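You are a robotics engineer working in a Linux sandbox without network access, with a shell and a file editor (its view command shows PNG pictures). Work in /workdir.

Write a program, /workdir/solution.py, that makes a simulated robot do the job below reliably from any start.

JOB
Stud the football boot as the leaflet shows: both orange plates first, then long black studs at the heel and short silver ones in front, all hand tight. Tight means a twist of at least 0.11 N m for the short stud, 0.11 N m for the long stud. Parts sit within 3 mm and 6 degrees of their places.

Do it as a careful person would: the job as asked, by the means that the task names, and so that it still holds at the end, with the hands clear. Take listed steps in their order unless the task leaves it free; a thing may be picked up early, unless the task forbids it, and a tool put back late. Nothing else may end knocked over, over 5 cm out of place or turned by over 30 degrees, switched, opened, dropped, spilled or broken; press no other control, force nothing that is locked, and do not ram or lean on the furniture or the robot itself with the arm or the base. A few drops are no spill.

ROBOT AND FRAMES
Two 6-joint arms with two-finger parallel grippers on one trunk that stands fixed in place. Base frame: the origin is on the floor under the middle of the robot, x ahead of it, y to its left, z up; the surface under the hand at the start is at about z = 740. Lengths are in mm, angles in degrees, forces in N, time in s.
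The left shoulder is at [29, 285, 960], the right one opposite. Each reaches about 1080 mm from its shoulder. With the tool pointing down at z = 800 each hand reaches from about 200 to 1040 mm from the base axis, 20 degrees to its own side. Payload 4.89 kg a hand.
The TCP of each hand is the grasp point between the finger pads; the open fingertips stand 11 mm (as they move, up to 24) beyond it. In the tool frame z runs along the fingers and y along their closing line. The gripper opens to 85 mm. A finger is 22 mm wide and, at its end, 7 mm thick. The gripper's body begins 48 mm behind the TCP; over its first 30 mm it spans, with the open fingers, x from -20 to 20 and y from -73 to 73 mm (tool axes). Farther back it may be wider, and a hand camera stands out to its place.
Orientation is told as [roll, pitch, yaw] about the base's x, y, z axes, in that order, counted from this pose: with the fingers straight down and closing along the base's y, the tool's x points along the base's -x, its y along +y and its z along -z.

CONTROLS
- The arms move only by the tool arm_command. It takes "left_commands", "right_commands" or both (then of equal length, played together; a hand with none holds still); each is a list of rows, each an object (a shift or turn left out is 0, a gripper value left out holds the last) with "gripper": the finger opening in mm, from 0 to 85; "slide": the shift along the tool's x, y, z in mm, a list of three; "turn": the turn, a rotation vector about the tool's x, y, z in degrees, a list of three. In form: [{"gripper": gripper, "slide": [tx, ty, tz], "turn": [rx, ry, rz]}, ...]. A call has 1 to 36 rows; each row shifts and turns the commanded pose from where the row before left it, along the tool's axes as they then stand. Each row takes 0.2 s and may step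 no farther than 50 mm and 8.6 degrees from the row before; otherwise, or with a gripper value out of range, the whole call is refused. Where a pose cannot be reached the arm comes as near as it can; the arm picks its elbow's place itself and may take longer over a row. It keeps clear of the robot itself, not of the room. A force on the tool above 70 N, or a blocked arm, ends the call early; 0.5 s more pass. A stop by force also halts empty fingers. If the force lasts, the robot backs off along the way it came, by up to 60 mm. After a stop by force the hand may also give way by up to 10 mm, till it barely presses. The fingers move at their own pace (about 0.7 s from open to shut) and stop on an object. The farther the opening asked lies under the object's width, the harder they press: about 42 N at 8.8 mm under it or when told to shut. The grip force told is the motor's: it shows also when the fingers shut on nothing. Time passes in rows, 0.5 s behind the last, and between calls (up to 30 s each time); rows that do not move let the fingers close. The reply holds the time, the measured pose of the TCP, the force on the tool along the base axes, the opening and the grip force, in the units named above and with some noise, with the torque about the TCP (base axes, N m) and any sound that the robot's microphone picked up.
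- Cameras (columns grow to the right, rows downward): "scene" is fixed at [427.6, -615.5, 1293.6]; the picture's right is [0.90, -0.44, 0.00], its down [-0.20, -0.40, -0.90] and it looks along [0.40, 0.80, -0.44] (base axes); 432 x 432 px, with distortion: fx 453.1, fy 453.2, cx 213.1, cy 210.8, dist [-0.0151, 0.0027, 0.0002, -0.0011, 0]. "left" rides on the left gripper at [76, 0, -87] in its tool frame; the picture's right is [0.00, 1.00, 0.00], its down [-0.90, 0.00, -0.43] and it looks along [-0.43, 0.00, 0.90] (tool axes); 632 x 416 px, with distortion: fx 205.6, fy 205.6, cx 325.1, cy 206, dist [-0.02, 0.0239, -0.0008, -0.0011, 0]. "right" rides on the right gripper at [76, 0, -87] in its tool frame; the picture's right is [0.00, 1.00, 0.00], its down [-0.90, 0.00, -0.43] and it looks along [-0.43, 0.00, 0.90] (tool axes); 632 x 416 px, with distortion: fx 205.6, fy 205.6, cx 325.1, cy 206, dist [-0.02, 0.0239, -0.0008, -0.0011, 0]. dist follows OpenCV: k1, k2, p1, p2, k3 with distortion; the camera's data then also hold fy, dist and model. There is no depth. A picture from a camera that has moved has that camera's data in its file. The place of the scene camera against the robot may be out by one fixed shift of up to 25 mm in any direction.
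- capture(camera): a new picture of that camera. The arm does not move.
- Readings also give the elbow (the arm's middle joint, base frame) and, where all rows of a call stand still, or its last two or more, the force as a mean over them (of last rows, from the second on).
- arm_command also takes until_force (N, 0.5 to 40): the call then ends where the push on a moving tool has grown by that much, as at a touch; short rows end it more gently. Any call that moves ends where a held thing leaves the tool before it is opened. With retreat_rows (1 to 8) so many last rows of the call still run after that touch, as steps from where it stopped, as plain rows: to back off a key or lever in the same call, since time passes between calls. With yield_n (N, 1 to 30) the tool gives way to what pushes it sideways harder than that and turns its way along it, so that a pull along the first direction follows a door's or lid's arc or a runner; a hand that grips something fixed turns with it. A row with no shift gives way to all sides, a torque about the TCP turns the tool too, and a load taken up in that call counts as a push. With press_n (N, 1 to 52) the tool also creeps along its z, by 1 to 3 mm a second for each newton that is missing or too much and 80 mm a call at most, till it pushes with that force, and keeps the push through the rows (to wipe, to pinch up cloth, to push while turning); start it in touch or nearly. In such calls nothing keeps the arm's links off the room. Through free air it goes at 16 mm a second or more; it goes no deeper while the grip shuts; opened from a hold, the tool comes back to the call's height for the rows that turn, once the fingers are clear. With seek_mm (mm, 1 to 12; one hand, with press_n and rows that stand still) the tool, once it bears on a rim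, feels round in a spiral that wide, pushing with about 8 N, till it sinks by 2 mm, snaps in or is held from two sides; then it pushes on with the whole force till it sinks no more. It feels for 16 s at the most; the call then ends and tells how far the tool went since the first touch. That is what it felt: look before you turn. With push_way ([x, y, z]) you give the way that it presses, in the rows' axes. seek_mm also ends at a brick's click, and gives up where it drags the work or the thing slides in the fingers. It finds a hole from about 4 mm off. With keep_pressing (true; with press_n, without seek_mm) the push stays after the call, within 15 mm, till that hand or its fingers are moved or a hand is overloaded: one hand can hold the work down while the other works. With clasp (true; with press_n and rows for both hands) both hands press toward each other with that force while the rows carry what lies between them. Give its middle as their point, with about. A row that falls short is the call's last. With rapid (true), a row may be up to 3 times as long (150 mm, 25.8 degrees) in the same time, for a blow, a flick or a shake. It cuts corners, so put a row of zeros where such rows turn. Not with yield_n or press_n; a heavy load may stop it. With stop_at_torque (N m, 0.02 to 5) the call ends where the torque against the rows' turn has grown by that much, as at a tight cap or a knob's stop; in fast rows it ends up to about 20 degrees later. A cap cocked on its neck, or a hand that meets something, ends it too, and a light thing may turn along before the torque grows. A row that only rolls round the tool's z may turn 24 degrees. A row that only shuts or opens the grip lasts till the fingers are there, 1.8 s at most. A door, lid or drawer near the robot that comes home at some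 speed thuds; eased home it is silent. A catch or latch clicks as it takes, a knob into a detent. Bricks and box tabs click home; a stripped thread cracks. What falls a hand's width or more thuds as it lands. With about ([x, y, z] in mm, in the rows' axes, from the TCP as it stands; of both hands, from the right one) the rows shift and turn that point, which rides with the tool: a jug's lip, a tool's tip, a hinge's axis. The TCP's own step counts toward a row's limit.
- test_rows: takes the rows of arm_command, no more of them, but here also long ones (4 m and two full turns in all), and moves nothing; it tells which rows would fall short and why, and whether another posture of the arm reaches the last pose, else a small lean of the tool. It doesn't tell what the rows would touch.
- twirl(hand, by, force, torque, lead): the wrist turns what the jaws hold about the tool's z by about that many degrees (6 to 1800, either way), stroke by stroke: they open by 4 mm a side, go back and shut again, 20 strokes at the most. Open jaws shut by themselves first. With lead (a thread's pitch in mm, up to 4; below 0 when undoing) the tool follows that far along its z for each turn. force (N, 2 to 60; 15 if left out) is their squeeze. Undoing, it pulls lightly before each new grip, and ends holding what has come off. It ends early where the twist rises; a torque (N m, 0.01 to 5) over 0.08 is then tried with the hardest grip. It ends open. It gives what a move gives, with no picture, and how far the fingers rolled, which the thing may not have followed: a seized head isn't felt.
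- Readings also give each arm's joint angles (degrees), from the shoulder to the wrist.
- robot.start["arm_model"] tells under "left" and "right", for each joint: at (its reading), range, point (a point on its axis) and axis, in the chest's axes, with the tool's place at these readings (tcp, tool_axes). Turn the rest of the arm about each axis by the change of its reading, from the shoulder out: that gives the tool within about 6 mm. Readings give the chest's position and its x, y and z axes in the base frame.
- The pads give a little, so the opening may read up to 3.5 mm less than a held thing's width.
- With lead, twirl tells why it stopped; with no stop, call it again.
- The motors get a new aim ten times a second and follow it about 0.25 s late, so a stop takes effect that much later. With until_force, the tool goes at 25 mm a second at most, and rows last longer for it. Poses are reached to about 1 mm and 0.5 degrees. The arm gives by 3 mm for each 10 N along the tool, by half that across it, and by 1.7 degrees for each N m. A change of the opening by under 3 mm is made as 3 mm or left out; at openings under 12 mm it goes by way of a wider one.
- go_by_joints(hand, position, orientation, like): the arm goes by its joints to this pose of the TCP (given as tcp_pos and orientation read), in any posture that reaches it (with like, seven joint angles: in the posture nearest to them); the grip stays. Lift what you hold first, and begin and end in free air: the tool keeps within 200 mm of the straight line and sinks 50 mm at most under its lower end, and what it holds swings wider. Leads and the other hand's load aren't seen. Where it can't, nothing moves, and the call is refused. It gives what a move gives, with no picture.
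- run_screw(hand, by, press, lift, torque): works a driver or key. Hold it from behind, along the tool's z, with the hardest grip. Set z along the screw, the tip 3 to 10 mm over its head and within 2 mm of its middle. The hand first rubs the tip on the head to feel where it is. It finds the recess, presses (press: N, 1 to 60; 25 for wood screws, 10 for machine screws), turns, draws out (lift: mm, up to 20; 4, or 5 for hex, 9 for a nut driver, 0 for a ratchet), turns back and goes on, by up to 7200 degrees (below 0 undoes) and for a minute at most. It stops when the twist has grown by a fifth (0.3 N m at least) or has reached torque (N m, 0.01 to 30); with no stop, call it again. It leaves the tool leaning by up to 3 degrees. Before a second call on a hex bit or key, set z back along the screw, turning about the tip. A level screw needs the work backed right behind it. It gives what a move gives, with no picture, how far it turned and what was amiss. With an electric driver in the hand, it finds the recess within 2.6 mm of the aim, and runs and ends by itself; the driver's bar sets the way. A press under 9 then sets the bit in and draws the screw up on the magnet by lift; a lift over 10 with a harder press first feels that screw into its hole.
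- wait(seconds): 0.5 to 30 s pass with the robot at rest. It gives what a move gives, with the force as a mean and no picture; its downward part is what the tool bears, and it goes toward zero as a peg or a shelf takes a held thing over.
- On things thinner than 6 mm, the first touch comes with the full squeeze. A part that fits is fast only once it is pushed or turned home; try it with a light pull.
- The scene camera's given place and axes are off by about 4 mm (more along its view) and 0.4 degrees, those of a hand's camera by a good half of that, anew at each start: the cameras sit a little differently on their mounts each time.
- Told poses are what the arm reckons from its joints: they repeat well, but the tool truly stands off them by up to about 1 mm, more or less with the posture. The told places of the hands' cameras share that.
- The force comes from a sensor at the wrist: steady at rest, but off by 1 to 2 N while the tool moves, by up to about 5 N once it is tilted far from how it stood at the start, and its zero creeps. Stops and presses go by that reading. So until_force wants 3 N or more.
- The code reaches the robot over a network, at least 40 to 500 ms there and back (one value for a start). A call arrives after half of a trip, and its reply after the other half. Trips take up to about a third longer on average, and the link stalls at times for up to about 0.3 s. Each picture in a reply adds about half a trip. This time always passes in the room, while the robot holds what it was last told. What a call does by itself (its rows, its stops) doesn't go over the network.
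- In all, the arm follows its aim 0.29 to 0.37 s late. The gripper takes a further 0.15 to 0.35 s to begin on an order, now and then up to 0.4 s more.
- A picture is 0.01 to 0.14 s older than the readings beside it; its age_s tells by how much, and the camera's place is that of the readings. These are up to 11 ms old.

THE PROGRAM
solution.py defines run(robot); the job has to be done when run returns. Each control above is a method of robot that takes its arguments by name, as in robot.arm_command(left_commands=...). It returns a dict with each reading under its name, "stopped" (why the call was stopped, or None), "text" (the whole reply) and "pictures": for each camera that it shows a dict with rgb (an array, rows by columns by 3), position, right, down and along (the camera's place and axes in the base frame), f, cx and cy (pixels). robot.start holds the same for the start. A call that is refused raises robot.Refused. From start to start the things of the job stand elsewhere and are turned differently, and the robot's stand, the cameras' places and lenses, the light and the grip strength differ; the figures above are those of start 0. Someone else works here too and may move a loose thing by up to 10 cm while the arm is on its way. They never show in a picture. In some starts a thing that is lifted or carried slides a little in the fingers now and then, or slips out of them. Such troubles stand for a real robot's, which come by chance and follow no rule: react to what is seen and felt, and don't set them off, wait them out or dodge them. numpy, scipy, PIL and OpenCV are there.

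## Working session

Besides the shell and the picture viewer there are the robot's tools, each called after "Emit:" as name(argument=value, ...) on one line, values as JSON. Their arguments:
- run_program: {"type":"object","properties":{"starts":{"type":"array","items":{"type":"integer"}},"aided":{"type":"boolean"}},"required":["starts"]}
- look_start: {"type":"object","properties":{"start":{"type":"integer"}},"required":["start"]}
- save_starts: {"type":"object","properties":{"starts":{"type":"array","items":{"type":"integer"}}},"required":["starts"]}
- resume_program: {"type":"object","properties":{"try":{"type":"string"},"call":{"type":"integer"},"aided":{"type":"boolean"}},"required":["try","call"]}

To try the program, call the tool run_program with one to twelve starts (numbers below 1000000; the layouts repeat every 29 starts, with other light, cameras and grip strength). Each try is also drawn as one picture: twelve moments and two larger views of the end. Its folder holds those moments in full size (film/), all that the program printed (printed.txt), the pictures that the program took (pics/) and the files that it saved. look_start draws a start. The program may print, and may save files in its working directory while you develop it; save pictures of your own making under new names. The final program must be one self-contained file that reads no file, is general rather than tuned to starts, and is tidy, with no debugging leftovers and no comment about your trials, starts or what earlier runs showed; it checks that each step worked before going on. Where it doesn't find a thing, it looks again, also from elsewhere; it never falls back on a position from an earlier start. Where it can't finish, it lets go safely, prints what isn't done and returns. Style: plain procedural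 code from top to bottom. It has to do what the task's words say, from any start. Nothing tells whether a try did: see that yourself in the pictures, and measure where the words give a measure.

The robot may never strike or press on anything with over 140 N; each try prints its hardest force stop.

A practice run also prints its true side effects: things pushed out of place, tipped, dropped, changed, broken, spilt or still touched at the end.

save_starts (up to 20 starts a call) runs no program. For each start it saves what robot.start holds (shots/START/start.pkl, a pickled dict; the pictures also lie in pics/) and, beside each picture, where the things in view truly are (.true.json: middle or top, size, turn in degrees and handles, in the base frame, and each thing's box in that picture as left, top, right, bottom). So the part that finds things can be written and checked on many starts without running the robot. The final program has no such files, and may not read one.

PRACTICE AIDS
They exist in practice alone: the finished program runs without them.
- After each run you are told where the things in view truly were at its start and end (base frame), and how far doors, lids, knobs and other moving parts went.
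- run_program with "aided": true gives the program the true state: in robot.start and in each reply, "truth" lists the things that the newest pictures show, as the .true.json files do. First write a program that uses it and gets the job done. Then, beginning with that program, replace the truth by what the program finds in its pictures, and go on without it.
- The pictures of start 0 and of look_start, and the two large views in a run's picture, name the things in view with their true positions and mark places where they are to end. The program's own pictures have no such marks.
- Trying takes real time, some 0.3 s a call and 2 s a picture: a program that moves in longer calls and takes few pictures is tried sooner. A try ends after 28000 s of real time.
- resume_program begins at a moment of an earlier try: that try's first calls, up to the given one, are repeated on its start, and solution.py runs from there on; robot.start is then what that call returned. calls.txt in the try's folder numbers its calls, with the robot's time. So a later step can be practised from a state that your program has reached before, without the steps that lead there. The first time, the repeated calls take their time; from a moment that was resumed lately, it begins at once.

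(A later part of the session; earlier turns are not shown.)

Emit:
run_program(starts=[144,145,146,148,149,150,152,162,164,176,177,178], aided=false)

```text
start 144: the program ran to its end; ended at 1322 s after 598 calls; force stops 0; side effects: none; picture: runs/040_start144/film.png
truly, at the start (base frame, mm): forefoot plate middle [667.0, 265.0, 768.0], turned -103.0 degrees; heel plate middle [767.0, 243.0, 762.0], turned -103.0 degrees; short stud middle [752.0, -191.0, 765.0], turned -94.0 degrees; short stud middle [744.0, -290.0, 765.0], turned -94.0 degrees; short stud middle [843.0, -179.0, 750.0], turned -135.0 degrees; short stud middle [802.0, -245.0, 765.0], turned -94.0 degrees; long stud middle [748.0, -241.0, 768.0], turned -94.0 degrees; long stud middle [798.0, -295.0, 768.0], turned -94.0 degrees; plate rest middle [711.0, 256.0, 750.0], turned -103.0 degrees
truly, at the end (base frame, mm): forefoot plate middle [836.0, -12.0, 898.0], turned -90.0 degrees; heel plate middle [839.0, 133.0, 892.0], turned -90.0 degrees; short stud middle [810.0, 17.0, 900.0], turned -109.0 degrees; short stud middle [857.0, -41.0, 900.0], turned 169.0 degrees; short stud middle [811.0, -41.0, 900.0], turned -174.0 degrees; short stud middle [864.0, 17.0, 900.0], turned -126.0 degrees; long stud middle [819.0, 132.0, 903.0], turned -119.0 degrees; long stud middle [859.0, 132.0, 903.0], turned -106.0 degrees
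The short stud in socket 3 bears 0.21 N m.
The short stud in socket 4 bears 0.21 N m.
The short stud in socket 5 bears 0.22 N m.
The short stud in socket 6 bears 0.21 N m.
The long stud in socket 1 bears 0.20 N m.
The long stud in socket 2 bears 0.21 N m.
Both plates are on and all six studs are tight.

start 145: the program ran to its end; ended at 1393 s after 575 calls; force stops 0; side effects: none; picture: runs/040_start145/film.png
truly, at the start (base frame, mm): forefoot plate middle [739.0, 244.0, 768.0], turned -87.0 degrees; heel plate middle [842.0, 251.0, 762.0], turned -87.0 degrees; short stud middle [746.0, -61.0, 765.0], turned -101.0 degrees; short stud middle [727.0, -159.0, 765.0], turned -101.0 degrees; short stud middle [897.0, -141.0, 750.0], turned 120.0 degrees; short stud middle [789.0, -120.0, 765.0], turned -101.0 degrees; long stud middle [736.0, -110.0, 768.0], turned -101.0 degrees; long stud middle [779.0, -169.0, 768.0], turned -101.0 degrees; plate rest middle [784.0, 248.0, 750.0], turned -87.0 degrees
truly, at the end (base frame, mm): forefoot plate middle [836.0, -12.0, 898.0], turned -90.0 degrees; heel plate middle [839.0, 133.0, 892.0], turned -90.0 degrees; short stud middle [810.0, 17.0, 900.0], turned -143.0 degrees; short stud middle [811.0, -41.0, 900.0], turned -144.0 degrees; short stud middle [857.0, -41.0, 900.0], turned -62.0 degrees; short stud middle [864.0, 17.0, 900.0], turned 158.0 degrees; long stud middle [819.0, 132.0, 903.0], turned -135.0 degrees; long stud middle [859.0, 132.0, 903.0], turned -127.0 degrees
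The short stud in socket 3 bears 0.23 N m.
The short stud in socket 4 bears 0.19 N m.
The short stud in socket 5 bears 0.17 N m.
The short stud in socket 6 bears 0.21 N m.
The long stud in socket 1 bears 0.21 N m.
The long stud in socket 2 bears 0.18 N m.
Both plates are on and all six studs are tight.

start 146: the program ran to its end; ended at 695 s after 207 calls; force stops 0; side effects: none; picture: runs/040_start146/film.png
truly, at the start (base frame, mm): forefoot plate middle [812.0, 530.0, 768.0], turned -107.0 degrees; heel plate middle [911.0, 501.0, 762.0], turned -107.0 degrees; short stud middle [711.0, 75.0, 765.0], turned -72.0 degrees; short stud middle [741.0, -20.0, 765.0], turned -72.0 degrees; short stud middle [907.0, 110.0, 750.0], turned 22.0 degrees; short stud middle [778.0, 44.0, 765.0], turned -72.0 degrees; long stud middle [726.0, 27.0, 768.0], turned -72.0 degrees; long stud middle [793.0, -4.0, 768.0], turned -72.0 degrees
truly, at the end (base frame, mm): forefoot plate middle [780.0, 242.0, 760.0], turned 34.0 degrees; heel plate middle [911.0, 501.0, 762.0], turned -107.0 degrees; short stud middle [711.0, 75.0, 765.0], turned -72.0 degrees; short stud middle [741.0, -20.0, 765.0], turned -72.0 degrees; short stud middle [907.0, 110.0, 750.0], turned 22.0 degrees; short stud middle [778.0, 44.0, 765.0], turned -72.0 degrees; long stud middle [726.0, 27.0, 768.0], turned -72.0 degrees; long stud middle [793.0, -4.0, 768.0], turned -72.0 degrees
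The forefoot plate: stopped in row 17 (left hand): the held thing left the tool; the commanded pose is now the measured one.
Not done: the forefoot plate, the heel plate, the short stud in socket 3, the short stud in socket 4, the short stud in socket 5, the short stud in socket 6, the long stud in socket 1, the long stud in socket 2.

start 148: the program ran to its end; ended at 1680 s after 708 calls; force stops 0; side effects: none; picture: runs/040_start148/film.png
truly, at the start (base frame, mm): forefoot plate middle [715.0, 213.0, 768.0], turned -64.0 degrees; heel plate middle [807.0, 259.0, 762.0], turned -64.0 degrees; short stud middle [772.0, -128.0, 765.0], turned -118.0 degrees; short stud middle [724.0, -217.0, 765.0], turned -118.0 degrees; short stud middle [819.0, -154.0, 765.0], turned -118.0 degrees; short stud middle [796.0, -198.0, 765.0], turned -118.0 degrees; long stud middle [748.0, -173.0, 768.0], turned -118.0 degrees; long stud middle [821.0, -268.0, 748.0], turned -164.0 degrees; stud holder middle [772.0, -185.0, 750.0], turned -118.0 degrees
truly, at the end (base frame, mm): forefoot plate middle [871.0, -48.0, 898.0], turned -90.0 degrees; heel plate middle [873.0, 97.0, 892.0], turned -90.0 degrees; short stud middle [846.0, -76.0, 900.0], turned -166.0 degrees; short stud middle [892.0, -76.0, 900.0], turned -156.0 degrees; short stud middle [899.0, -18.0, 900.0], turned -161.0 degrees; short stud middle [845.0, -18.0, 900.0], turned -136.0 degrees; long stud middle [854.0, 97.0, 903.0], turned -148.0 degrees; long stud middle [894.0, 97.0, 903.0], turned -68.0 degrees
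The short stud in socket 3 bears 0.24 N m.
The short stud in socket 4 bears 0.20 N m.
The short stud in socket 5 bears 0.21 N m.
The short stud in socket 6 bears 0.16 N m.
The long stud in socket 1 bears 0.16 N m.
The long stud in socket 2 bears 0.17 N m.
Both plates are on and all six studs are tight.

start 149: the program ran to its end; ended at 1560 s after 599 calls; force stops 0; side effects: none; picture: runs/040_start149/film.png
truly, at the start (base frame, mm): forefoot plate middle [828.0, 276.0, 768.0], turned -53.0 degrees; heel plate middle [909.0, 339.0, 762.0], turned -53.0 degrees; short stud middle [851.0, -180.0, 765.0], turned -114.0 degrees; short stud middle [810.0, -272.0, 765.0], turned -114.0 degrees; short stud middle [965.0, -229.0, 749.0], turned 69.0 degrees; short stud middle [880.0, -248.0, 765.0], turned -114.0 degrees; long stud middle [830.0, -226.0, 768.0], turned -114.0 degrees; long stud middle [859.0, -294.0, 768.0], turned -114.0 degrees
truly, at the end (base frame, mm): forefoot plate middle [836.0, -12.0, 898.0], turned -90.0 degrees; heel plate middle [838.0, 132.0, 892.0], turned -90.0 degrees; short stud middle [864.0, 17.0, 900.0], turned -150.0 degrees; short stud middle [857.0, -41.0, 900.0], turned -153.0 degrees; short stud middle [810.0, 17.0, 900.0], turned 44.0 degrees; short stud middle [811.0, -41.0, 900.0], turned -149.0 degrees; long stud middle [859.0, 132.0, 903.0], turned -154.0 degrees; long stud middle [819.0, 132.0, 903.0], turned -130.0 degrees
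The short stud in socket 3 bears 0.21 N m.
The short stud in socket 4 bears 0.19 N m.
The short stud in socket 5 bears 0.22 N m.
The short stud in socket 6 bears 0.23 N m.
The long stud in socket 1 bears 0.21 N m.
The long stud in socket 2 bears 0.22 N m.
Both plates are on and all six studs are tight.

start 150: the program ran to its end; ended at 1449 s after 582 calls; force stops 0; side effects: none; picture: runs/040_start150/film.png
truly, at the start (base frame, mm): forefoot plate middle [737.0, 297.0, 768.0], turned -67.0 degrees; heel plate middle [831.0, 338.0, 762.0], turned -67.0 degrees; short stud middle [722.0, -188.0, 765.0], turned -127.0 degrees; short stud middle [663.0, -268.0, 765.0], turned -127.0 degrees; short stud middle [896.0, -131.0, 750.0], turned -5.0 degrees; short stud middle [736.0, -260.0, 765.0], turned -127.0 degrees; long stud middle [692.0, -228.0, 768.0], turned -127.0 degrees; long stud middle [706.0, -300.0, 768.0], turned -127.0 degrees; stud holder middle [714.0, -244.0, 750.0], turned -127.0 degrees
truly, at the end (base frame, mm): forefoot plate middle [836.0, -13.0, 898.0], turned -90.0 degrees; heel plate middle [839.0, 132.0, 892.0], turned -90.0 degrees; short stud middle [864.0, 17.0, 900.0], turned -163.0 degrees; short stud middle [811.0, -41.0, 900.0], turned -160.0 degrees; short stud middle [857.0, -41.0, 900.0], turned 18.0 degrees; short stud middle [810.0, 17.0, 900.0], turned -156.0 degrees; long stud middle [819.0, 132.0, 903.0], turned -150.0 degrees; long stud middle [859.0, 132.0, 903.0], turned -155.0 degrees
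The short stud in socket 3 bears 0.21 N m.
The short stud in socket 4 bears 0.16 N m.
The short stud in socket 5 bears 0.21 N m.
The short stud in socket 6 bears 0.21 N m.
The long stud in socket 1 bears 0.22 N m.
The long stud in socket 2 bears 0.21 N m.
Both plates are on and all six studs are tight.

start 152: the program ran to its end; ended at 1331 s after 603 calls; force stops 0; side effects: none; picture: runs/040_start152/film.png
truly, at the start (base frame, mm): forefoot plate middle [815.0, 283.0, 768.0], turned -60.0 degrees; heel plate middle [903.0, 335.0, 762.0], turned -60.0 degrees; short stud middle [662.0, -192.0, 765.0], turned -82.0 degrees; short stud middle [676.0, -292.0, 765.0], turned -82.0 degrees; short stud middle [781.0, -168.0, 749.0], turned 105.0 degrees; short stud middle [723.0, -235.0, 765.0], turned -82.0 degrees; long stud middle [669.0, -242.0, 768.0], turned -82.0 degrees; long stud middle [729.0, -284.0, 768.0], turned -82.0 degrees; stud holder middle [696.0, -238.0, 750.0], turned -82.0 degrees
truly, at the end (base frame, mm): forefoot plate middle [836.0, -12.0, 898.0], turned -90.0 degrees; heel plate middle [838.0, 133.0, 892.0], turned -90.0 degrees; short stud middle [864.0, 17.0, 900.0], turned -116.0 degrees; short stud middle [857.0, -41.0, 900.0], turned -117.0 degrees; short stud middle [810.0, 17.0, 900.0], turned 77.0 degrees; short stud middle [811.0, -41.0, 900.0], turned -118.0 degrees; long stud middle [859.0, 132.0, 903.0], turned -104.0 degrees; long stud middle [819.0, 132.0, 903.0], turned -96.0 degrees
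The short stud in socket 3 bears 0.22 N m.
The short stud in socket 4 bears 0.17 N m.
The short stud in socket 5 bears 0.23 N m.
The short stud in socket 6 bears 0.23 N m.
The long stud in socket 1 bears 0.19 N m.
The long stud in socket 2 bears 0.21 N m.
Both plates are on and all six studs are tight.

start 162: the program ran to its end; ended at 1456 s after 642 calls; force stops 0; side effects: none; picture: runs/040_start162/film.png
truly, at the start (base frame, mm): forefoot plate middle [707.0, 316.0, 768.0], turned -115.0 degrees; heel plate middle [800.0, 273.0, 762.0], turned -115.0 degrees; short stud middle [796.0, -55.0, 765.0], turned -117.0 degrees; short stud middle [750.0, -144.0, 765.0], turned -117.0 degrees; short stud middle [906.0, -111.0, 749.0], turned -149.0 degrees; short stud middle [821.0, -124.0, 765.0], turned -117.0 degrees; long stud middle [773.0, -99.0, 768.0], turned -117.0 degrees; long stud middle [798.0, -169.0, 768.0], turned -117.0 degrees
truly, at the end (base frame, mm): forefoot plate middle [872.0, 23.0, 898.0], turned -90.0 degrees; heel plate middle [873.0, 168.0, 892.0], turned -90.0 degrees; short stud middle [899.0, 53.0, 900.0], turned 171.0 degrees; short stud middle [892.0, -5.0, 900.0], turned -158.0 degrees; short stud middle [846.0, -5.0, 900.0], turned -96.0 degrees; short stud middle [845.0, 53.0, 900.0], turned -151.0 degrees; long stud middle [854.0, 168.0, 903.0], turned -148.0 degrees; long stud middle [894.0, 168.0, 903.0], turned -151.0 degrees
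The short stud in socket 3 bears 0.23 N m.
The short stud in socket 4 bears 0.15 N m.
The short stud in socket 5 bears 0.22 N m.
The short stud in socket 6 bears 0.19 N m.
The long stud in socket 1 bears 0.21 N m.
The long stud in socket 2 bears 0.22 N m.
Both plates are on and all six studs are tight.

start 164: the program ran to its end; ended at 1558 s after 642 calls; force stops 0; side effects: none; picture: runs/040_start164/film.png
truly, at the start (base frame, mm): forefoot plate middle [781.0, 266.0, 768.0], turned -69.0 degrees; heel plate middle [877.0, 304.0, 762.0], turned -69.0 degrees; short stud middle [730.0, -157.0, 765.0], turned -54.0 degrees; short stud middle [789.0, -238.0, 765.0], turned -54.0 degrees; short stud middle [767.0, -80.0, 750.0], turned -90.0 degrees; short stud middle [803.0, -166.0, 765.0], turned -54.0 degrees; long stud middle [759.0, -198.0, 768.0], turned -54.0 degrees; long stud middle [833.0, -206.0, 768.0], turned -54.0 degrees; stud holder middle [781.0, -182.0, 750.0], turned -54.0 degrees; plate rest middle [822.0, 283.0, 750.0], turned -69.0 degrees
truly, at the end (base frame, mm): forefoot plate middle [872.0, -47.0, 898.0], turned -90.0 degrees; heel plate middle [874.0, 97.0, 892.0], turned -90.0 degrees; short stud middle [892.0, -76.0, 900.0], turned -103.0 degrees; short stud middle [845.0, -18.0, 900.0], turned -69.0 degrees; short stud middle [899.0, -18.0, 900.0], turned -76.0 degrees; short stud middle [846.0, -76.0, 900.0], turned -98.0 degrees; long stud middle [854.0, 97.0, 903.0], turned -93.0 degrees; long stud middle [894.0, 97.0, 903.0], turned -95.0 degrees
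The forefoot plate: the picture does not show it seated.
The short stud in socket 3 bears 0.21 N m.
The short stud in socket 4 bears 0.18 N m.
The short stud in socket 5 bears 0.18 N m.
The short stud in socket 6 bears 0.18 N m.
The long stud in socket 1 bears 0.19 N m.
The long stud in socket 2 bears 0.18 N m.
Both plates are on and all six studs are tight.

start 176: the program ran to its end; ended at 1377 s after 610 calls; force stops 0; side effects: none; picture: runs/040_start176/film.png
truly, at the start (base frame, mm): forefoot plate middle [797.0, 382.0, 768.0], turned -67.0 degrees; heel plate middle [891.0, 423.0, 762.0], turned -67.0 degrees; short stud middle [737.0, -60.0, 765.0], turned -59.0 degrees; short stud middle [789.0, -146.0, 765.0], turned -59.0 degrees; short stud middle [841.0, 4.0, 749.0], turned 120.0 degrees; short stud middle [809.0, -75.0, 765.0], turned -59.0 degrees; long stud middle [763.0, -103.0, 768.0], turned -59.0 degrees; long stud middle [835.0, -118.0, 768.0], turned -59.0 degrees; plate rest middle [838.0, 400.0, 750.0], turned -67.0 degrees
truly, at the end (base frame, mm): forefoot plate middle [872.0, 94.0, 898.0], turned -90.0 degrees; heel plate middle [873.0, 239.0, 892.0], turned -90.0 degrees; short stud middle [899.0, 123.0, 900.0], turned -98.0 degrees; short stud middle [846.0, 65.0, 900.0], turned -88.0 degrees; short stud middle [892.0, 65.0, 900.0], turned 144.0 degrees; short stud middle [845.0, 123.0, 900.0], turned -94.0 degrees; long stud middle [854.0, 238.0, 903.0], turned -83.0 degrees; long stud middle [894.0, 238.0, 903.0], turned -93.0 degrees
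The forefoot plate: stopped in row 14 (left hand): the held thing left the tool; the commanded pose is now the measured one.
The short stud in socket 3 bears 0.21 N m.
The short stud in socket 4 bears 0.19 N m.
The short stud in socket 5 bears 0.23 N m.
The short stud in socket 6 bears 0.16 N m.
The long stud in socket 1 bears 0.19 N m.
The long stud in socket 2 bears 0.23 N m.
Both plates are on and all six studs are tight.

start 177: the program ran to its end; ended at 1574 s after 699 calls; force stops 0; side effects: none; picture: runs/040_start177/film.png
truly, at the start (base frame, mm): forefoot plate middle [715.0, 213.0, 768.0], turned -64.0 degrees; heel plate middle [807.0, 259.0, 762.0], turned -64.0 degrees; short stud middle [772.0, -128.0, 765.0], turned -118.0 degrees; short stud middle [724.0, -217.0, 765.0], turned -118.0 degrees; short stud middle [819.0, -154.0, 765.0], turned -118.0 degrees; short stud middle [796.0, -198.0, 765.0], turned -118.0 degrees; long stud middle [748.0, -173.0, 768.0], turned -118.0 degrees; long stud middle [821.0, -268.0, 748.0], turned -164.0 degrees; plate rest middle [755.0, 233.0, 750.0], turned -64.0 degrees
truly, at the end (base frame, mm): forefoot plate middle [871.0, -47.0, 898.0], turned -90.0 degrees; heel plate middle [875.0, 97.0, 892.0], turned -90.0 degrees; short stud middle [846.0, -76.0, 900.0], turned -166.0 degrees; short stud middle [892.0, -76.0, 900.0], turned -155.0 degrees; short stud middle [845.0, -18.0, 900.0], turned -156.0 degrees; short stud middle [899.0, -18.0, 900.0], turned -162.0 degrees; long stud middle [854.0, 97.0, 903.0], turned -149.0 degrees; long stud middle [894.0, 97.0, 903.0], turned -83.0 degrees; rail rest middle [377.0, 719.0, 749.0], turned -45.0 degrees
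The short stud in socket 3 bears 0.25 N m.
The short stud in socket 4 bears 0.15 N m.
The short stud in socket 5 bears 0.24 N m.
The short stud in socket 6 bears 0.22 N m.
The long stud in socket 1 bears 0.21 N m.
The long stud in socket 2 bears 0.18 N m.
Both plates are on and all six studs are tight.

start 178: the program ran to its end; ended at 1494 s after 601 calls; force stops 0; side effects: none; picture: runs/040_start178/film.png
truly, at the start (base frame, mm): forefoot plate middle [828.0, 276.0, 768.0], turned -53.0 degrees; heel plate middle [909.0, 339.0, 762.0], turned -53.0 degrees; short stud middle [851.0, -180.0, 765.0], turned -114.0 degrees; short stud middle [810.0, -272.0, 765.0], turned -114.0 degrees; short stud middle [965.0, -229.0, 749.0], turned 69.0 degrees; short stud middle [880.0, -248.0, 765.0], turned -114.0 degrees; long stud middle [830.0, -226.0, 768.0], turned -114.0 degrees; long stud middle [859.0, -294.0, 768.0], turned -114.0 degrees; stud holder middle [855.0, -237.0, 750.0], turned -114.0 degrees
truly, at the end (base frame, mm): forefoot plate middle [836.0, -12.0, 898.0], turned -90.0 degrees; heel plate middle [838.0, 133.0, 892.0], turned -90.0 degrees; short stud middle [864.0, 17.0, 900.0], turned -153.0 degrees; short stud middle [811.0, -41.0, 900.0], turned -147.0 degrees; short stud middle [810.0, 17.0, 900.0], turned -2.0 degrees; short stud middle [857.0, -41.0, 900.0], turned -123.0 degrees; long stud middle [859.0, 132.0, 903.0], turned -151.0 degrees; long stud middle [819.0, 132.0, 903.0], turned -127.0 degrees
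The short stud in socket 3 bears 0.23 N m.
The short stud in socket 4 bears 0.18 N m.
The short stud in socket 5 bears 0.20 N m.
The short stud in socket 6 bears 0.22 N m.
The long stud in socket 1 bears 0.20 N m.
The long stud in socket 2 bears 0.19 N m.
Both plates are on and all six studs are tight.
```

```bash
cd /workdir/runs/040_start146 && grep -v "spots" log.txt | sed -n '38,150p' | sed 's/; the commanded.*//; s/\[([0-9]*, [0-9]*\.[0-9]).*//; s/ T \[[^]]*\]//' | grep -v " F .* g [58][0-9]\.[0-9] 0\.[0-9] $" | cut -c1-200; grep -n "plate\|upside\|draw\|plan" log.txt | tail -12 | cut -c1-150; echo; grep -B14 -A12 TROUBLE ../040_start164/log.txt | sed 's/; the commanded.*//; s/ T \[[^]]*\]//' | cut -c1-170
```

```text
   plan {'hand': 'left', 'name': 'forefoot', 'reverse': np.True_, 'offset': array([ 0. ,  0. , 30.9]), 'angle': np.float64(0.0)} [809.8, 529.7, 760.0, 252.2, 0.0]
#35 t85.9 l n1  [810.0, 529.7, 965.4] [0.1, 0.2, 72.2] F [0.1, -0.1, 0.4] g 31.7 0.1 
#36 t88.4 l n7  [810.1, 529.6, 845.3] [0.1, 0.2, 72.2] F [-0.4, 0.4, 0.4] g 31.7 0.1 
#37 t90.9 l n3 {'until_force': 12.0} [809.9, 529.5, 820.9] [0.1, 0.2, 72.2] F [-0.2, 0.2, 0.3] g 31.7 0.1 
#38 capture left
   plate forefoot [809.8, 529.7, 760.0, 252.2, 0.0] [811.2, 531.6, 758.4, 252.1, 1.2] 0.18
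   refit forefoot [1.22, 1.41, 0.0, -0.25, 0.0] 0.18
#39 t94.2 l n3  [811.0, 531.5, 807.4] [0.1, 0.2, 72.2] F [0.3, -0.1, 0.1] g 31.7 0.1 
#40 t96.8 l n8 {'until_force': 4.0} [811.1, 530.9, 791.7] [0.1, 0.2, 72.2] F [0.4, 0.3, -0.1] g 31.7 0.1 
#41 t98.7 l n1  [811.1, 531.1, 791.6] [0.1, 0.2, 71.7] F [0.6, 0.4, 0.2] g 9.9 27.3 
#42 t100.4 l n3  [811.0, 531.1, 801.4] [0.1, 0.2, 71.7] F [0.4, 0.3, -0.9] g 9.9 27.1 
#43 t104.6 l n19  [829.0, 273.6, 965.5] [0.0, -0.1, 85.7] F [0.6, -0.1, -0.4] g 0.0 21.4 STOP stopped in row 17 (left hand): the held thing left the tool
    >> heard: thud
TROUBLE The forefoot plate stopped in row 17 (left hand): the held thing left the tool
#44 t105.9 l n1  [829.0, 273.0, 965.4] [0.0, 0.0, 85.6] F [0.1, 0.1, -0.4] g 0.0 22.0 
#45 t107.2 l n1  [829.0, 273.0, 965.5] [0.0, 0.0, 85.6] F [0.4, 0.0, -0.5] g 0.0 21.7 
#46 t109.0 l n1  [829.0, 273.0, 965.5] [0.0, 0.0, 85.6] F [0.4, 0.0, -0.6] g 32.0 0.0 
#47 t113.2 l n16  [419.9, 544.9, 1150.5] [0.0, 0.0, -0.1] F [0.8, -0.5, -0.1] g 32.0 0.0 
#50 capture right
   plate forefoot [789.1, 243.9, 740.0, 29.8, 0.0] [785.3, 240.9, 753.5, 33.8, 11.0] 0.35
   seated? [-26.25, -15.0, 15.0, -2.0, 0.0] 0.02
   draw left [774.3, 210.1, 791.3, -6.1, 30.0] [-45.0, 0.0, 0.0]
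#52 t133.6 l n15  [760.1, 211.6, 965.3] [0.1, -29.9, -6.0] F [0.4, 0.6, 0.9] g 32.0 0.1 
#53 t135.4 l n1  [760.3, 211.6, 965.2] [0.0, -30.0, -5.9] F [0.4, 0.3, 0.9] g 0.0 22.1 
#54 t137.9 l n7  [760.4, 211.9, 845.3] [0.0, -30.0, -5.9] F [0.6, 0.0, 1.1] g 0.0 21.3 
#55 t141.4 l n5 {'until_force': 12.0} [774.2, 210.8, 797.2] [0.0, -30.0, -5.9] F [0.1, 0.2, 0.7] g 0.0 22.2 
#56 t144.3 l n9 {'until_force': 4.0} [774.2, 210.6, 780.6] [0.0, -30.1, -5.9] F [0.3, -0.2, 2.8] g 0.0 22.1 
#57 t150.4 l n25  [419.3, 544.6, 1151.1] [0.2, 0.0, 0.1] F [0.7, -0.6, -0.4] g 0.0 22.1 
#60 capture right
   plate forefoot [779.1, 240.0, 760.0, 29.8, 0.0] [783.2, 240.0, 756.2, 33.6, 9.5] 0.35
   seated? [0.0, 10.5, 1.5, 0.0, 0.0] 0.02
   draw left [771.4, 210.6, 791.3, 14.0, 30.0] [-45.0, 0.0, 0.0]
#62 t171.1 l n15  [757.8, 207.1, 965.8] [-0.2, -30.0, 13.9] F [-0.1, 0.2, 0.8] g 0.0 22.0 
#63 t173.6 l n7  [758.6, 207.1, 846.6] [-0.2, -30.1, 13.9] F [0.3, -0.2, 0.7] g 0.0 21.6 
#64 t177.3 l n5 {'until_force': 12.0} [772.1, 210.6, 798.7] [-0.2, -30.1, 13.9] F [0.2, -0.2, 0.5] g 0.0 21.5 
#65 t180.2 l n9 {'until_force': 4.0} [772.2, 210.6, 780.8] [-0.2, -30.1, 13.9] F [0.1, -0.2, 0.9] g 0.0 21.9 
#66 t186.2 l n25  [419.0, 544.0, 1150.8] [0.0, -0.1, 0.2] F [0.8, -0.3, -0.7] g 0.0 21.5 
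#69 capture right
   plate forefoot [779.1, 240.0, 760.0, 39.8, 0.0] [784.0, 240.2, 754.8, 33.6, 10.0] 0.36
   seated? [1.5, 10.5, 0.38, 0.0, 0.0] 0.02
   draw right [771.2, 210.5, 791.3, 13.6, 30.0] [-45.0, 0.0, 0.0]
#71 t201.6 r n1  [756.7, 207.6, 965.7] [0.0, -30.0, 13.7] F [0.1, 0.6, -0.6] g 0.0 20.1 
#72 t204.1 r n7  [757.3, 206.8, 845.6] [0.0, -30.0, 13.7] F [0.4, 0.6, -0.7] g 0.0 20.0 
#73 t207.7 r n5 {'until_force': 12.0} [770.2, 210.2, 797.5] [0.0, -30.0, 13.7] F [0.1, 0.9, -0.8] g 0.0 19.7 
#74 t210.5 r n9 {'until_force': 4.0} [770.0, 209.7, 780.2] [0.0, -30.0, 13.7] F [0.2, 0.1, 0.7] g 0.0 19.5 
#75 t215.3 r n18  [625.9, 242.3, 998.9] [0.0, 0.0, 40.6] F [0.5, -0.2, 0.0] g 0.0 19.3 
#78 capture right
   plate forefoot [779.1, 240.0, 760.0, 29.8, 0.0] [783.5, 240.4, 755.4, 33.6, 9.8] 0.36
   seated? [1.69, 10.69, 0.19, 0.0, 0.0] 0.02
   draw right [770.8, 211.7, 791.3, -6.4, 30.0] [-45.0, 0.0, 0.0]
#80 t227.9 r n1  [756.5, 213.0, 965.9] [0.1, -30.3, -6.5] F [0.2, 0.6, -1.4] g 0.0 20.4 
#81 t230.3 r n7  [756.6, 213.0, 845.8] [0.0, -30.3, -6.5] F [0.3, 0.3, -0.4] g 0.0 19.6 
#82 t234.0 r n5 {'until_force': 12.0} [770.5, 210.9, 797.8] [0.0, -30.3, -6.5] F [0.0, 0.7, -1.2] g 0.0 19.3 
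#83 t237.1 r n9 {'until_force': 4.0} [770.7, 211.1, 781.6] [0.0, -30.3, -6.5] F [-0.8, -0.3, 1.4] g 0.0 20.2 
#84 t242.2 r n20  [626.2, 241.3, 999.2] [0.3, 0.4, 40.9] F [0.5, -0.1, -0.4] g 0.0 19.2 
#87 capture right
   plate forefoot [779.1, 240.0, 760.0, 39.8, 0.0] [782.8, 240.8, 755.4, 34.0, 9.2] 0.35
   seated? [1.88, 10.5, 0.38, -0.5, 0.0] 0.02
   draw left [752.3, 248.9, 791.3, -3.1, 30.0] [-45.0, 0.0, 0.0]
#89 t258.6 l n14  [738.3, 248.9, 964.8] [-0.1, -29.9, -2.9] F [0.3, 0.3, 0.7] g 0.0 22.0 
#90 t261.1 l n7  [738.3, 249.3, 845.3] [-0.1, -29.9, -2.9] F [0.5, 0.2, 1.0] g 0.0 21.3 
#91 t264.6 l n5 {'until_force': 12.0} [751.5, 249.0, 796.9] [-0.1, -29.9, -2.9] F [0.3, 0.3, 1.3] g 0.0 21.9 
#92 t267.6 l n9 {'until_force': 4.0} [752.2, 248.6, 781.4] [-0.1, -30.1, -2.9] F [0.3, 0.2, 4.5] g 0.0 21.8 
#93 t273.5 l n24  [420.9, 546.1, 1148.6] [-0.1, 0.1, -0.1] F [0.9, 0.1, -0.3] g 0.0 22.2 
#96 capture right
   plate forefoot [779.1, 240.0, 760.0, 29.8, 0.0] [783.0, 240.5, 755.5, 33.8, 9.5] 0.36
   seated? [1.88, 10.31, 0.56, -0.75, 0.0] 0.02
   draw left [752.6, 249.5, 791.3, -23.1, 30.0] [-45.0, 0.0, 0.0]
#98 t293.6 l n14  [739.7, 255.5, 964.7] [0.0, -29.9, -23.1] F [0.5, 0.7, 1.2] g 0.0 21.8 
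#99 t296.1 l n7  [739.7, 255.7, 845.6] [0.0, -30.0, -23.1] F [1.2, 1.2, 0.7] g 0.0 21.7 
#100 t299.6 l n5 {'until_force': 12.0} [751.8, 250.1, 796.9] [0.0, -30.0, -23.1] F [0.9, 1.1, 0.9] g 0.0 22.1 
#101 t302.8 l n9 {'until_force': 4.0} [751.8, 250.0, 781.9] [0.0, -30.0, -23.1] F [0.3, 0.9, 1.2] g 0.0 22.0 STOP stopped in row 9 (left hand): the force on the tool changed by as much as was asked
#102 t304.3 l n2 {'until_force': 20.0} [751.8, 249.9, 781.7] [0.0, -30.3, -23.1] F [-1.1, 0.9, 6.2] g 0.0 21.3 
#103 t310.0 l n23 {'until_force': 20.0} [706.1, 249.8, 778.2] [0.0, -30.0, -23.1] F [0.7, 1.2, 0.8] g 0.0 21.7 
#104 t316.1 l n25  [420.8, 545.3, 1150.1] [0.0, -0.1, -0.1] F [0.4, 0.4, -1.3] g 0.0 21.7 
#107 capture right
   plate forefoot [779.1, 240.0, 760.0, 39.8, 0.0] [782.8, 240.3, 755.2, 33.8, 9.5] 0.35
   seated? [1.88, 10.5, 0.38, 0.0, 0.0] 0.02
   draw left [752.4, 247.8, 791.3, 16.9, 30.0] [-45.0, 0.0, 0.0]
#109 t336.4 l n14  [739.6, 243.1, 964.8] [0.2, -29.9, 16.9] F [0.3, -0.1, 0.5] g 0.0 21.6 
#110 t338.8 l n7  [739.1, 243.5, 845.4] [0.2, -30.0, 17.0] F [0.4, -0.5, 0.8] g 0.0 21.6 
#111 t342.4 l n5 {'until_force': 12.0} [752.7, 247.2, 797.4] [0.2, -30.0, 17.0] F [0.8, -0.1, 1.0] g 0.0 22.1 
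#112 t345.2 l n9 {'until_force': 4.0} [752.9, 247.3, 779.7] [0.2, -30.0, 17.0] F [0.2, -0.2, 0.3] g 0.0 21.1 
#113 t351.1 l n24  [419.9, 545.4, 1150.6] [0.0, -0.2, -0.2] F [0.8, 0.1, -0.6] g 0.0 21.6 
#116 capture right
   plate forefoot [779.1, 240.0, 760.0, 29.8, 0.0] [782.7, 240.5, 755.2, 33.8, 9.0] 0.35
   seated? [8.25, -6.0, 1.12, 2.0, 0.0] 0.01
   draw left [752.7, 250.3, 791.3, -43.1, 30.0] [-45.0, 0.0, 0.0]
195:   plate forefoot [779.1, 240.0, 760.0, 29.8, 0.0] [783.2, 240.5, 754.5, 33.8, 9.5] 0.35
197:   draw right [752.2, 248.6, 791.3, -3.9, 30.0] [-45.0, 0.0, 0.0]
209:   plate forefoot [779.1, 240.0, 760.0, 29.8, 0.0] [783.0, 239.8, 755.5, 33.8, 9.5] 0.36
211:   draw left [770.7, 210.2, 791.3, -166.0, -30.0] [-45.0, 0.0, 0.0]
221:   plate forefoot [779.1, 240.0, 760.0, 39.8, 0.0] [783.2, 240.0, 754.2, 33.6, 9.5] 0.35
223:   draw right [770.0, 210.9, 791.3, 173.6, -30.0] [-45.0, 0.0, 0.0]
233:   plate forefoot [779.1, 240.0, 760.0, 29.8, 0.0] [782.5, 240.3, 755.0, 33.8, 9.0] 0.35
235:   draw right [769.9, 210.6, 791.3, 193.6, -30.0] [-45.0, 0.0, 0.0]
245:   plate forefoot [777.1, 240.0, 760.0, 39.8, 0.0] [782.3, 240.0, 754.2, 34.1, 9.5] 0.36
247:   draw left [751.7, 246.5, 791.3, -143.2, -30.0] [-45.0, 0.0, 0.0]
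257:   plate forefoot [779.1, 240.0, 760.0, 29.8, 0.0] [782.1, 240.5, 755.4, 34.0, 9.2] 0.36
259:   draw left [752.4, 250.3, 791.3, 136.9, -30.0] [-45.0, 0.0, 0.0]

#43 t96.6 l n19  [872.2, -25.5, 965.1] [-0.1, -23.8, -89.6] F [-0.7, 0.2, -0.7] g 9.9 43.8 
#44 t98.3 l n4  [872.2, -25.1, 951.6] [0.0, -23.8, -89.5] F [-0.8, -0.3, -0.4] g 9.9 43.7 
#45 capture left
   held forefoot [-0.38, -0.94, -0.94, 0.0, -0.25] 0.24
#46 t100.7 l n3  [871.9, -36.3, 933.2] [0.0, -23.8, -89.5] F [0.0, 0.6, -0.3] g 9.9 43.3 
#47 t102.0 l n2  [872.0, -36.2, 933.0] [0.0, -23.8, -89.5] F [-0.5, 0.6, -0.4] g 9.9 43.8 
#48 t104.2 l n7 {'until_force': 4.0} [871.0, -37.0, 923.5] [-0.1, -24.1, -89.8] F [-0.6, -0.7, 1.6] g 9.9 43.9 STOP stopped in row 7 (left hand): the force on the tool ch
   touch True [-0.04, -0.59, -0.28, 0.04, 0.1]
#49 t105.9 l n1  [871.6, -36.3, 923.6] [-0.1, -24.1, -89.8] F [-0.1, 0.2, 0.2] g 31.7 0.1 
#50 t108.8 l n10  [806.4, -48.9, 965.6] [0.3, 0.1, -89.7] F [0.1, 0.2, -0.5] g 31.7 0.0 
#51 t111.0 l n1  [806.4, -48.8, 965.5] [0.3, 0.1, -89.7] F [0.5, 0.2, -0.5] g 85.3 0.0 
#52 t112.3 l n2  [810.6, -50.3, 950.0] [0.3, 0.1, -89.7] F [-0.1, -0.3, -0.2] g 85.3 0.1 
#53 capture left
   seated? [0.75, -1.31, -3.0, -0.25, 0.0] 0.2
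TROUBLE The forefoot plate the picture does not show it seated
#54 t114.1 l n2  [805.9, -48.7, 965.1] [0.3, 0.1, -89.7] F [-0.2, -0.5, -0.5] g 85.3 0.0 
#55 t119.2 l n21  [418.6, 546.2, 1149.5] [0.1, 0.0, 0.1] F [0.2, -0.6, -0.6] g 85.3 0.0 
#56 t124.2 r n20  [826.7, -10.3, 1000.3] [0.0, -0.2, 19.2] F [-0.2, -0.2, -0.1] g 85.3 0.0 
#57 t125.5 r n2  [826.8, -10.2, 1000.2] [0.1, -0.2, 19.2] F [-0.1, -0.1, -0.2] g 85.3 0.0 
#58 capture right
   plate forefoot [870.8, -47.1, 890.0, -89.9, 0.0] [872.6, -47.7, 889.0, -90.1, 0.0] 0.19
   seated? [1.69, -0.56, -1.31, 0.0, 0.0] 0.19
#59 t132.2 r n20  [419.9, -545.3, 1150.0] [-0.2, -0.1, 0.0] F [0.2, 0.1, -0.5] g 85.3 0.1 
#60 t136.2 l n15  [812.7, 263.0, 1001.3] [-0.1, -0.1, -1.9] F [0.1, -0.6, -0.3] g 85.3 0.1 
#61 t137.5 l n2  [813.3, 263.4, 1001.3] [-0.1, -0.2, -1.9] F [-0.6, -0.1, -0.4] g 85.3 0.1 
#62 capture left
   plate heel [874.0, 302.9, 760.0, 20.1, 0.0] [875.2, 303.4, 761.2, 21.1, -1.0] 0.23
```

```bash
cd /workdir && wc -l src/* && cat src/65_plates* 
```

```text
  109 src/10_head.py
  376 src/20_motion.py
  169 src/30_vision.py
   82 src/35_plates_seen.py
  132 src/40_studs_seen.py
  145 src/50_search.py
  207 src/60_handling.py
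  146 src/65_plates.py
  235 src/70_studs.py
   61 src/90_run.py
 1662 total


# ---------------------------------------------------------------- fitting the plates

def plate_seats(hand, name):
    """The poses in which a plate sits on the boot."""
    boot = STATE["boots"][hand]
    middle = placed(at_height([PLATES[name]["place"]], SOLE), boot)[0]
    return [np.append(middle, [boot[3] + yaw, 0]) for yaw in PLATES[name]["yaws"]]


def way_to_seat(hold, plate, cloud):
    """The seat that a plate in this pose can be brought to with the least turn, and the hand's way there; or None."""
    for seat in sorted(plate_seats(hold["hand"], hold["name"]), key=lambda seat: abs(wrap(seat[3] - plate[3]))):
        way = way_in(hold["hand"], shifted(carrying(hold, seat), 2 * UP), OPENING[hold["name"]], cloud)
        if way:
            return seat, way
    return None


def plate_holds(name, plate, leans, cloud):
    """The holds on a resting plate that a hand can get to: the cost, the hold, the plate's pose and the way there."""
    for hand, yaw, lean in itertools.product(HANDS, (plate[3], plate[3] + 180), leans):
        offset = pad_offset(name, 4.0 * np.sign(lean), (lean, -PLATES[name]["ledge"] - 0.8))
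        pose = holding(plate[:3], wrap(yaw, ahead_at(hand, plate)), lean, offset)
        way = way_in(hand, shifted(pose, 1.5 * UP), OPENING[name], cloud)
        if way:
            cost = abs(lean - leans[0]) + 0.02 * abs(posture(hand, pose)["roll"])
            yield cost + 3 * (hand != STATE["overview"]["hand"]), hold_of(hand, name, pose, plate), plate, way


def take_plate(choices):
    """Take and lift a plate by the cheapest of these holds."""
    _, hold, plate, way = min(choices, key=lambda choice: choice[0])
    log("   plan", hold, r1(plate))
    take(hold, plate, plate, way, fixed_cloud())
    lift(hold["hand"])


def holds_for_seat(name, plate):
    """The holds on an upright plate. They cost more if they are crosswise, swing it round, or do not reach the boot."""
    cloud, choices = fixed_cloud(), []
    for grip, turn, extra in ((name, 0, 0), (name + " crosswise", 90, 20)):
        for cost, hold, part, way in plate_holds(grip, plate + [0, 0, 0, turn, 0], PLATE_LEANS, cloud):
            plan = way_to_seat(hold, part, cloud)
            detour = 50 * (abs(wrap(plan[0][3] - part[3])) > 90) if plan else 150
            choices.append((cost + extra + detour, hold, part, way))
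    return choices


def round_plate(views, plate):
    """Points on everything near a resting plate but itself."""
    cloud = surroundings(views, plate)
    return np.vstack([fixed_cloud(), cloud[distance(cloud.T, plate) > 68]])


def draw_plate_out(name, plate):
    rim = placed(at_height(PLATES[name]["outline"], 0), plate)
    middle = rim.mean(0)
    draw_out(rim, middle + 0.55 * (rim - middle) + PLATE_THICKNESS * UP, round_plate([STATE["overview"]], middle))


def turn_over(plate):
    """Take the upside-down forefoot plate by its sides, coming in low over its front edge, and tip it over.
    Where no hand can come in low, take it from above and lay it where one can."""
    name, overview = "forefoot upside down", STATE["overview"]
    views = close_views(overview["hand"], plate[:3], fixed_cloud()) + [overview]
    part = fit_plate(views, name, shifted(plate, SIDE_GRIP * heading(plate[3])), [1.5, 1.5, 2, 2, 4, 4])[0]
    part, cloud = part * [1, 1, 1, 1, 0], round_plate(views, plate)
    log("   upside down", r1(part))
    low = [choice for choice in plate_holds(name, part, (-52, -44), cloud) if not choice[1]["reverse"]]
    choices = low or list(plate_holds(name, part, PLATE_LEANS, fixed_cloud()))
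    if choices:
        take_plate(choices)
        set_down()
    else:
        draw_plate_out(name, part)


def is_seated(view, name):
    for seat in plate_seats(view["hand"], name):
        pose, quality = fit_plate([view], name, seat, [1.5, 1.5, 1.5, 2, 0])
        log("   seated?", r1(pose - seat, 2), r1(quality, 2))
        if quality > 0.12 and distance(pose, seat) < 2.6 and abs(pose[2] - SOLE) < 3 and abs(pose[3] - seat[3]) < 4:
            return True
    return False


def measure_held_plate():
    """Measure how the plate sits in the fingers now."""
    hand, name = STATE["hold"]["hand"], STATE["hold"]["name"]
    pose, quality = fit_plate([look(hand)], name, held_pose(STATE["hold"]), [1.5, 1.5, 1.5, 2, 2])
    log("   held", name, r1(pose - held_pose(STATE["hold"]), 2), r1(quality, 2))
    if quality < 0.11 or not grips(hand, name):
        raise Trouble("it no longer sits properly in the fingers")
    hold = hold_of(hand, name, measured_pose(hand), pose)
    slid, swung = hold["offset"] - STATE["hold"]["offset"], hold["angle"] - STATE["hold"]["angle"]
    if np.linalg.norm(slid) > 1.5 or abs(swung) > 2:
        STATE["hold"] = hold


def seat_plate():
    """Lower the held plate over its bosses till it rests on the sole; False if the hand can't get there."""
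    hand, name = STATE["hold"]["hand"], STATE["hold"]["name"]
    plan = way_to_seat(STATE["hold"], held_pose(STATE["hold"]), fixed_cloud())
    if not plan:
        return False
    seat, way = plan
    travel(hand, way)
    for nudge in NUDGES:
        measure_held_plate()
        pose = carrying(STATE["hold"], shifted(seat, np.append(1.4 * nudge, 9)))
        arrive(hand, pose)
        touched = feel(hand, -13 * UP)
        if touched and SOLE + 1.5 < held_pose(STATE["hold"])[2] < SOLE + 3.5:
            feel(hand, -6 * UP, 8.0)
        log("   touch", touched, r1(held_pose(STATE["hold"]) - seat, 2))
        if touched and held_pose(STATE["hold"])[2] < SOLE + 2.4:
            let_go(hand, OPENING[name])
            return True
        move(hand, pose, step=5)
    raise Trouble("it does not go down over its bosses")


def fit_plate_to_boot(name):
    """One round of work on a plate; True once a picture shows it seated."""
    plate = find_plate(name)
    if is_seated(STATE["overview"], name):
        return True
    if name == "forefoot" and not shows_rib(STATE["overview"], plate):
        turn_over(plate)
        return False
    choices = holds_for_seat(name, plate)
    if not choices:
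        draw_plate_out(name, plate)
        return False
    take_plate(choices)
    hand = STATE["hold"]["hand"]
    if not seat_plate():
        set_down()
        return False
    seat = STATE["last_seen"] = plate_seats(hand, name)[0]
    above = np.append(seat[:2], [950, aim(hand)[3], 0])
    if not is_seated(look_from(hand, shifted(above, 30 * heading(above[3]))), name):
        raise Trouble("the picture does not show it seated")
    return True
```

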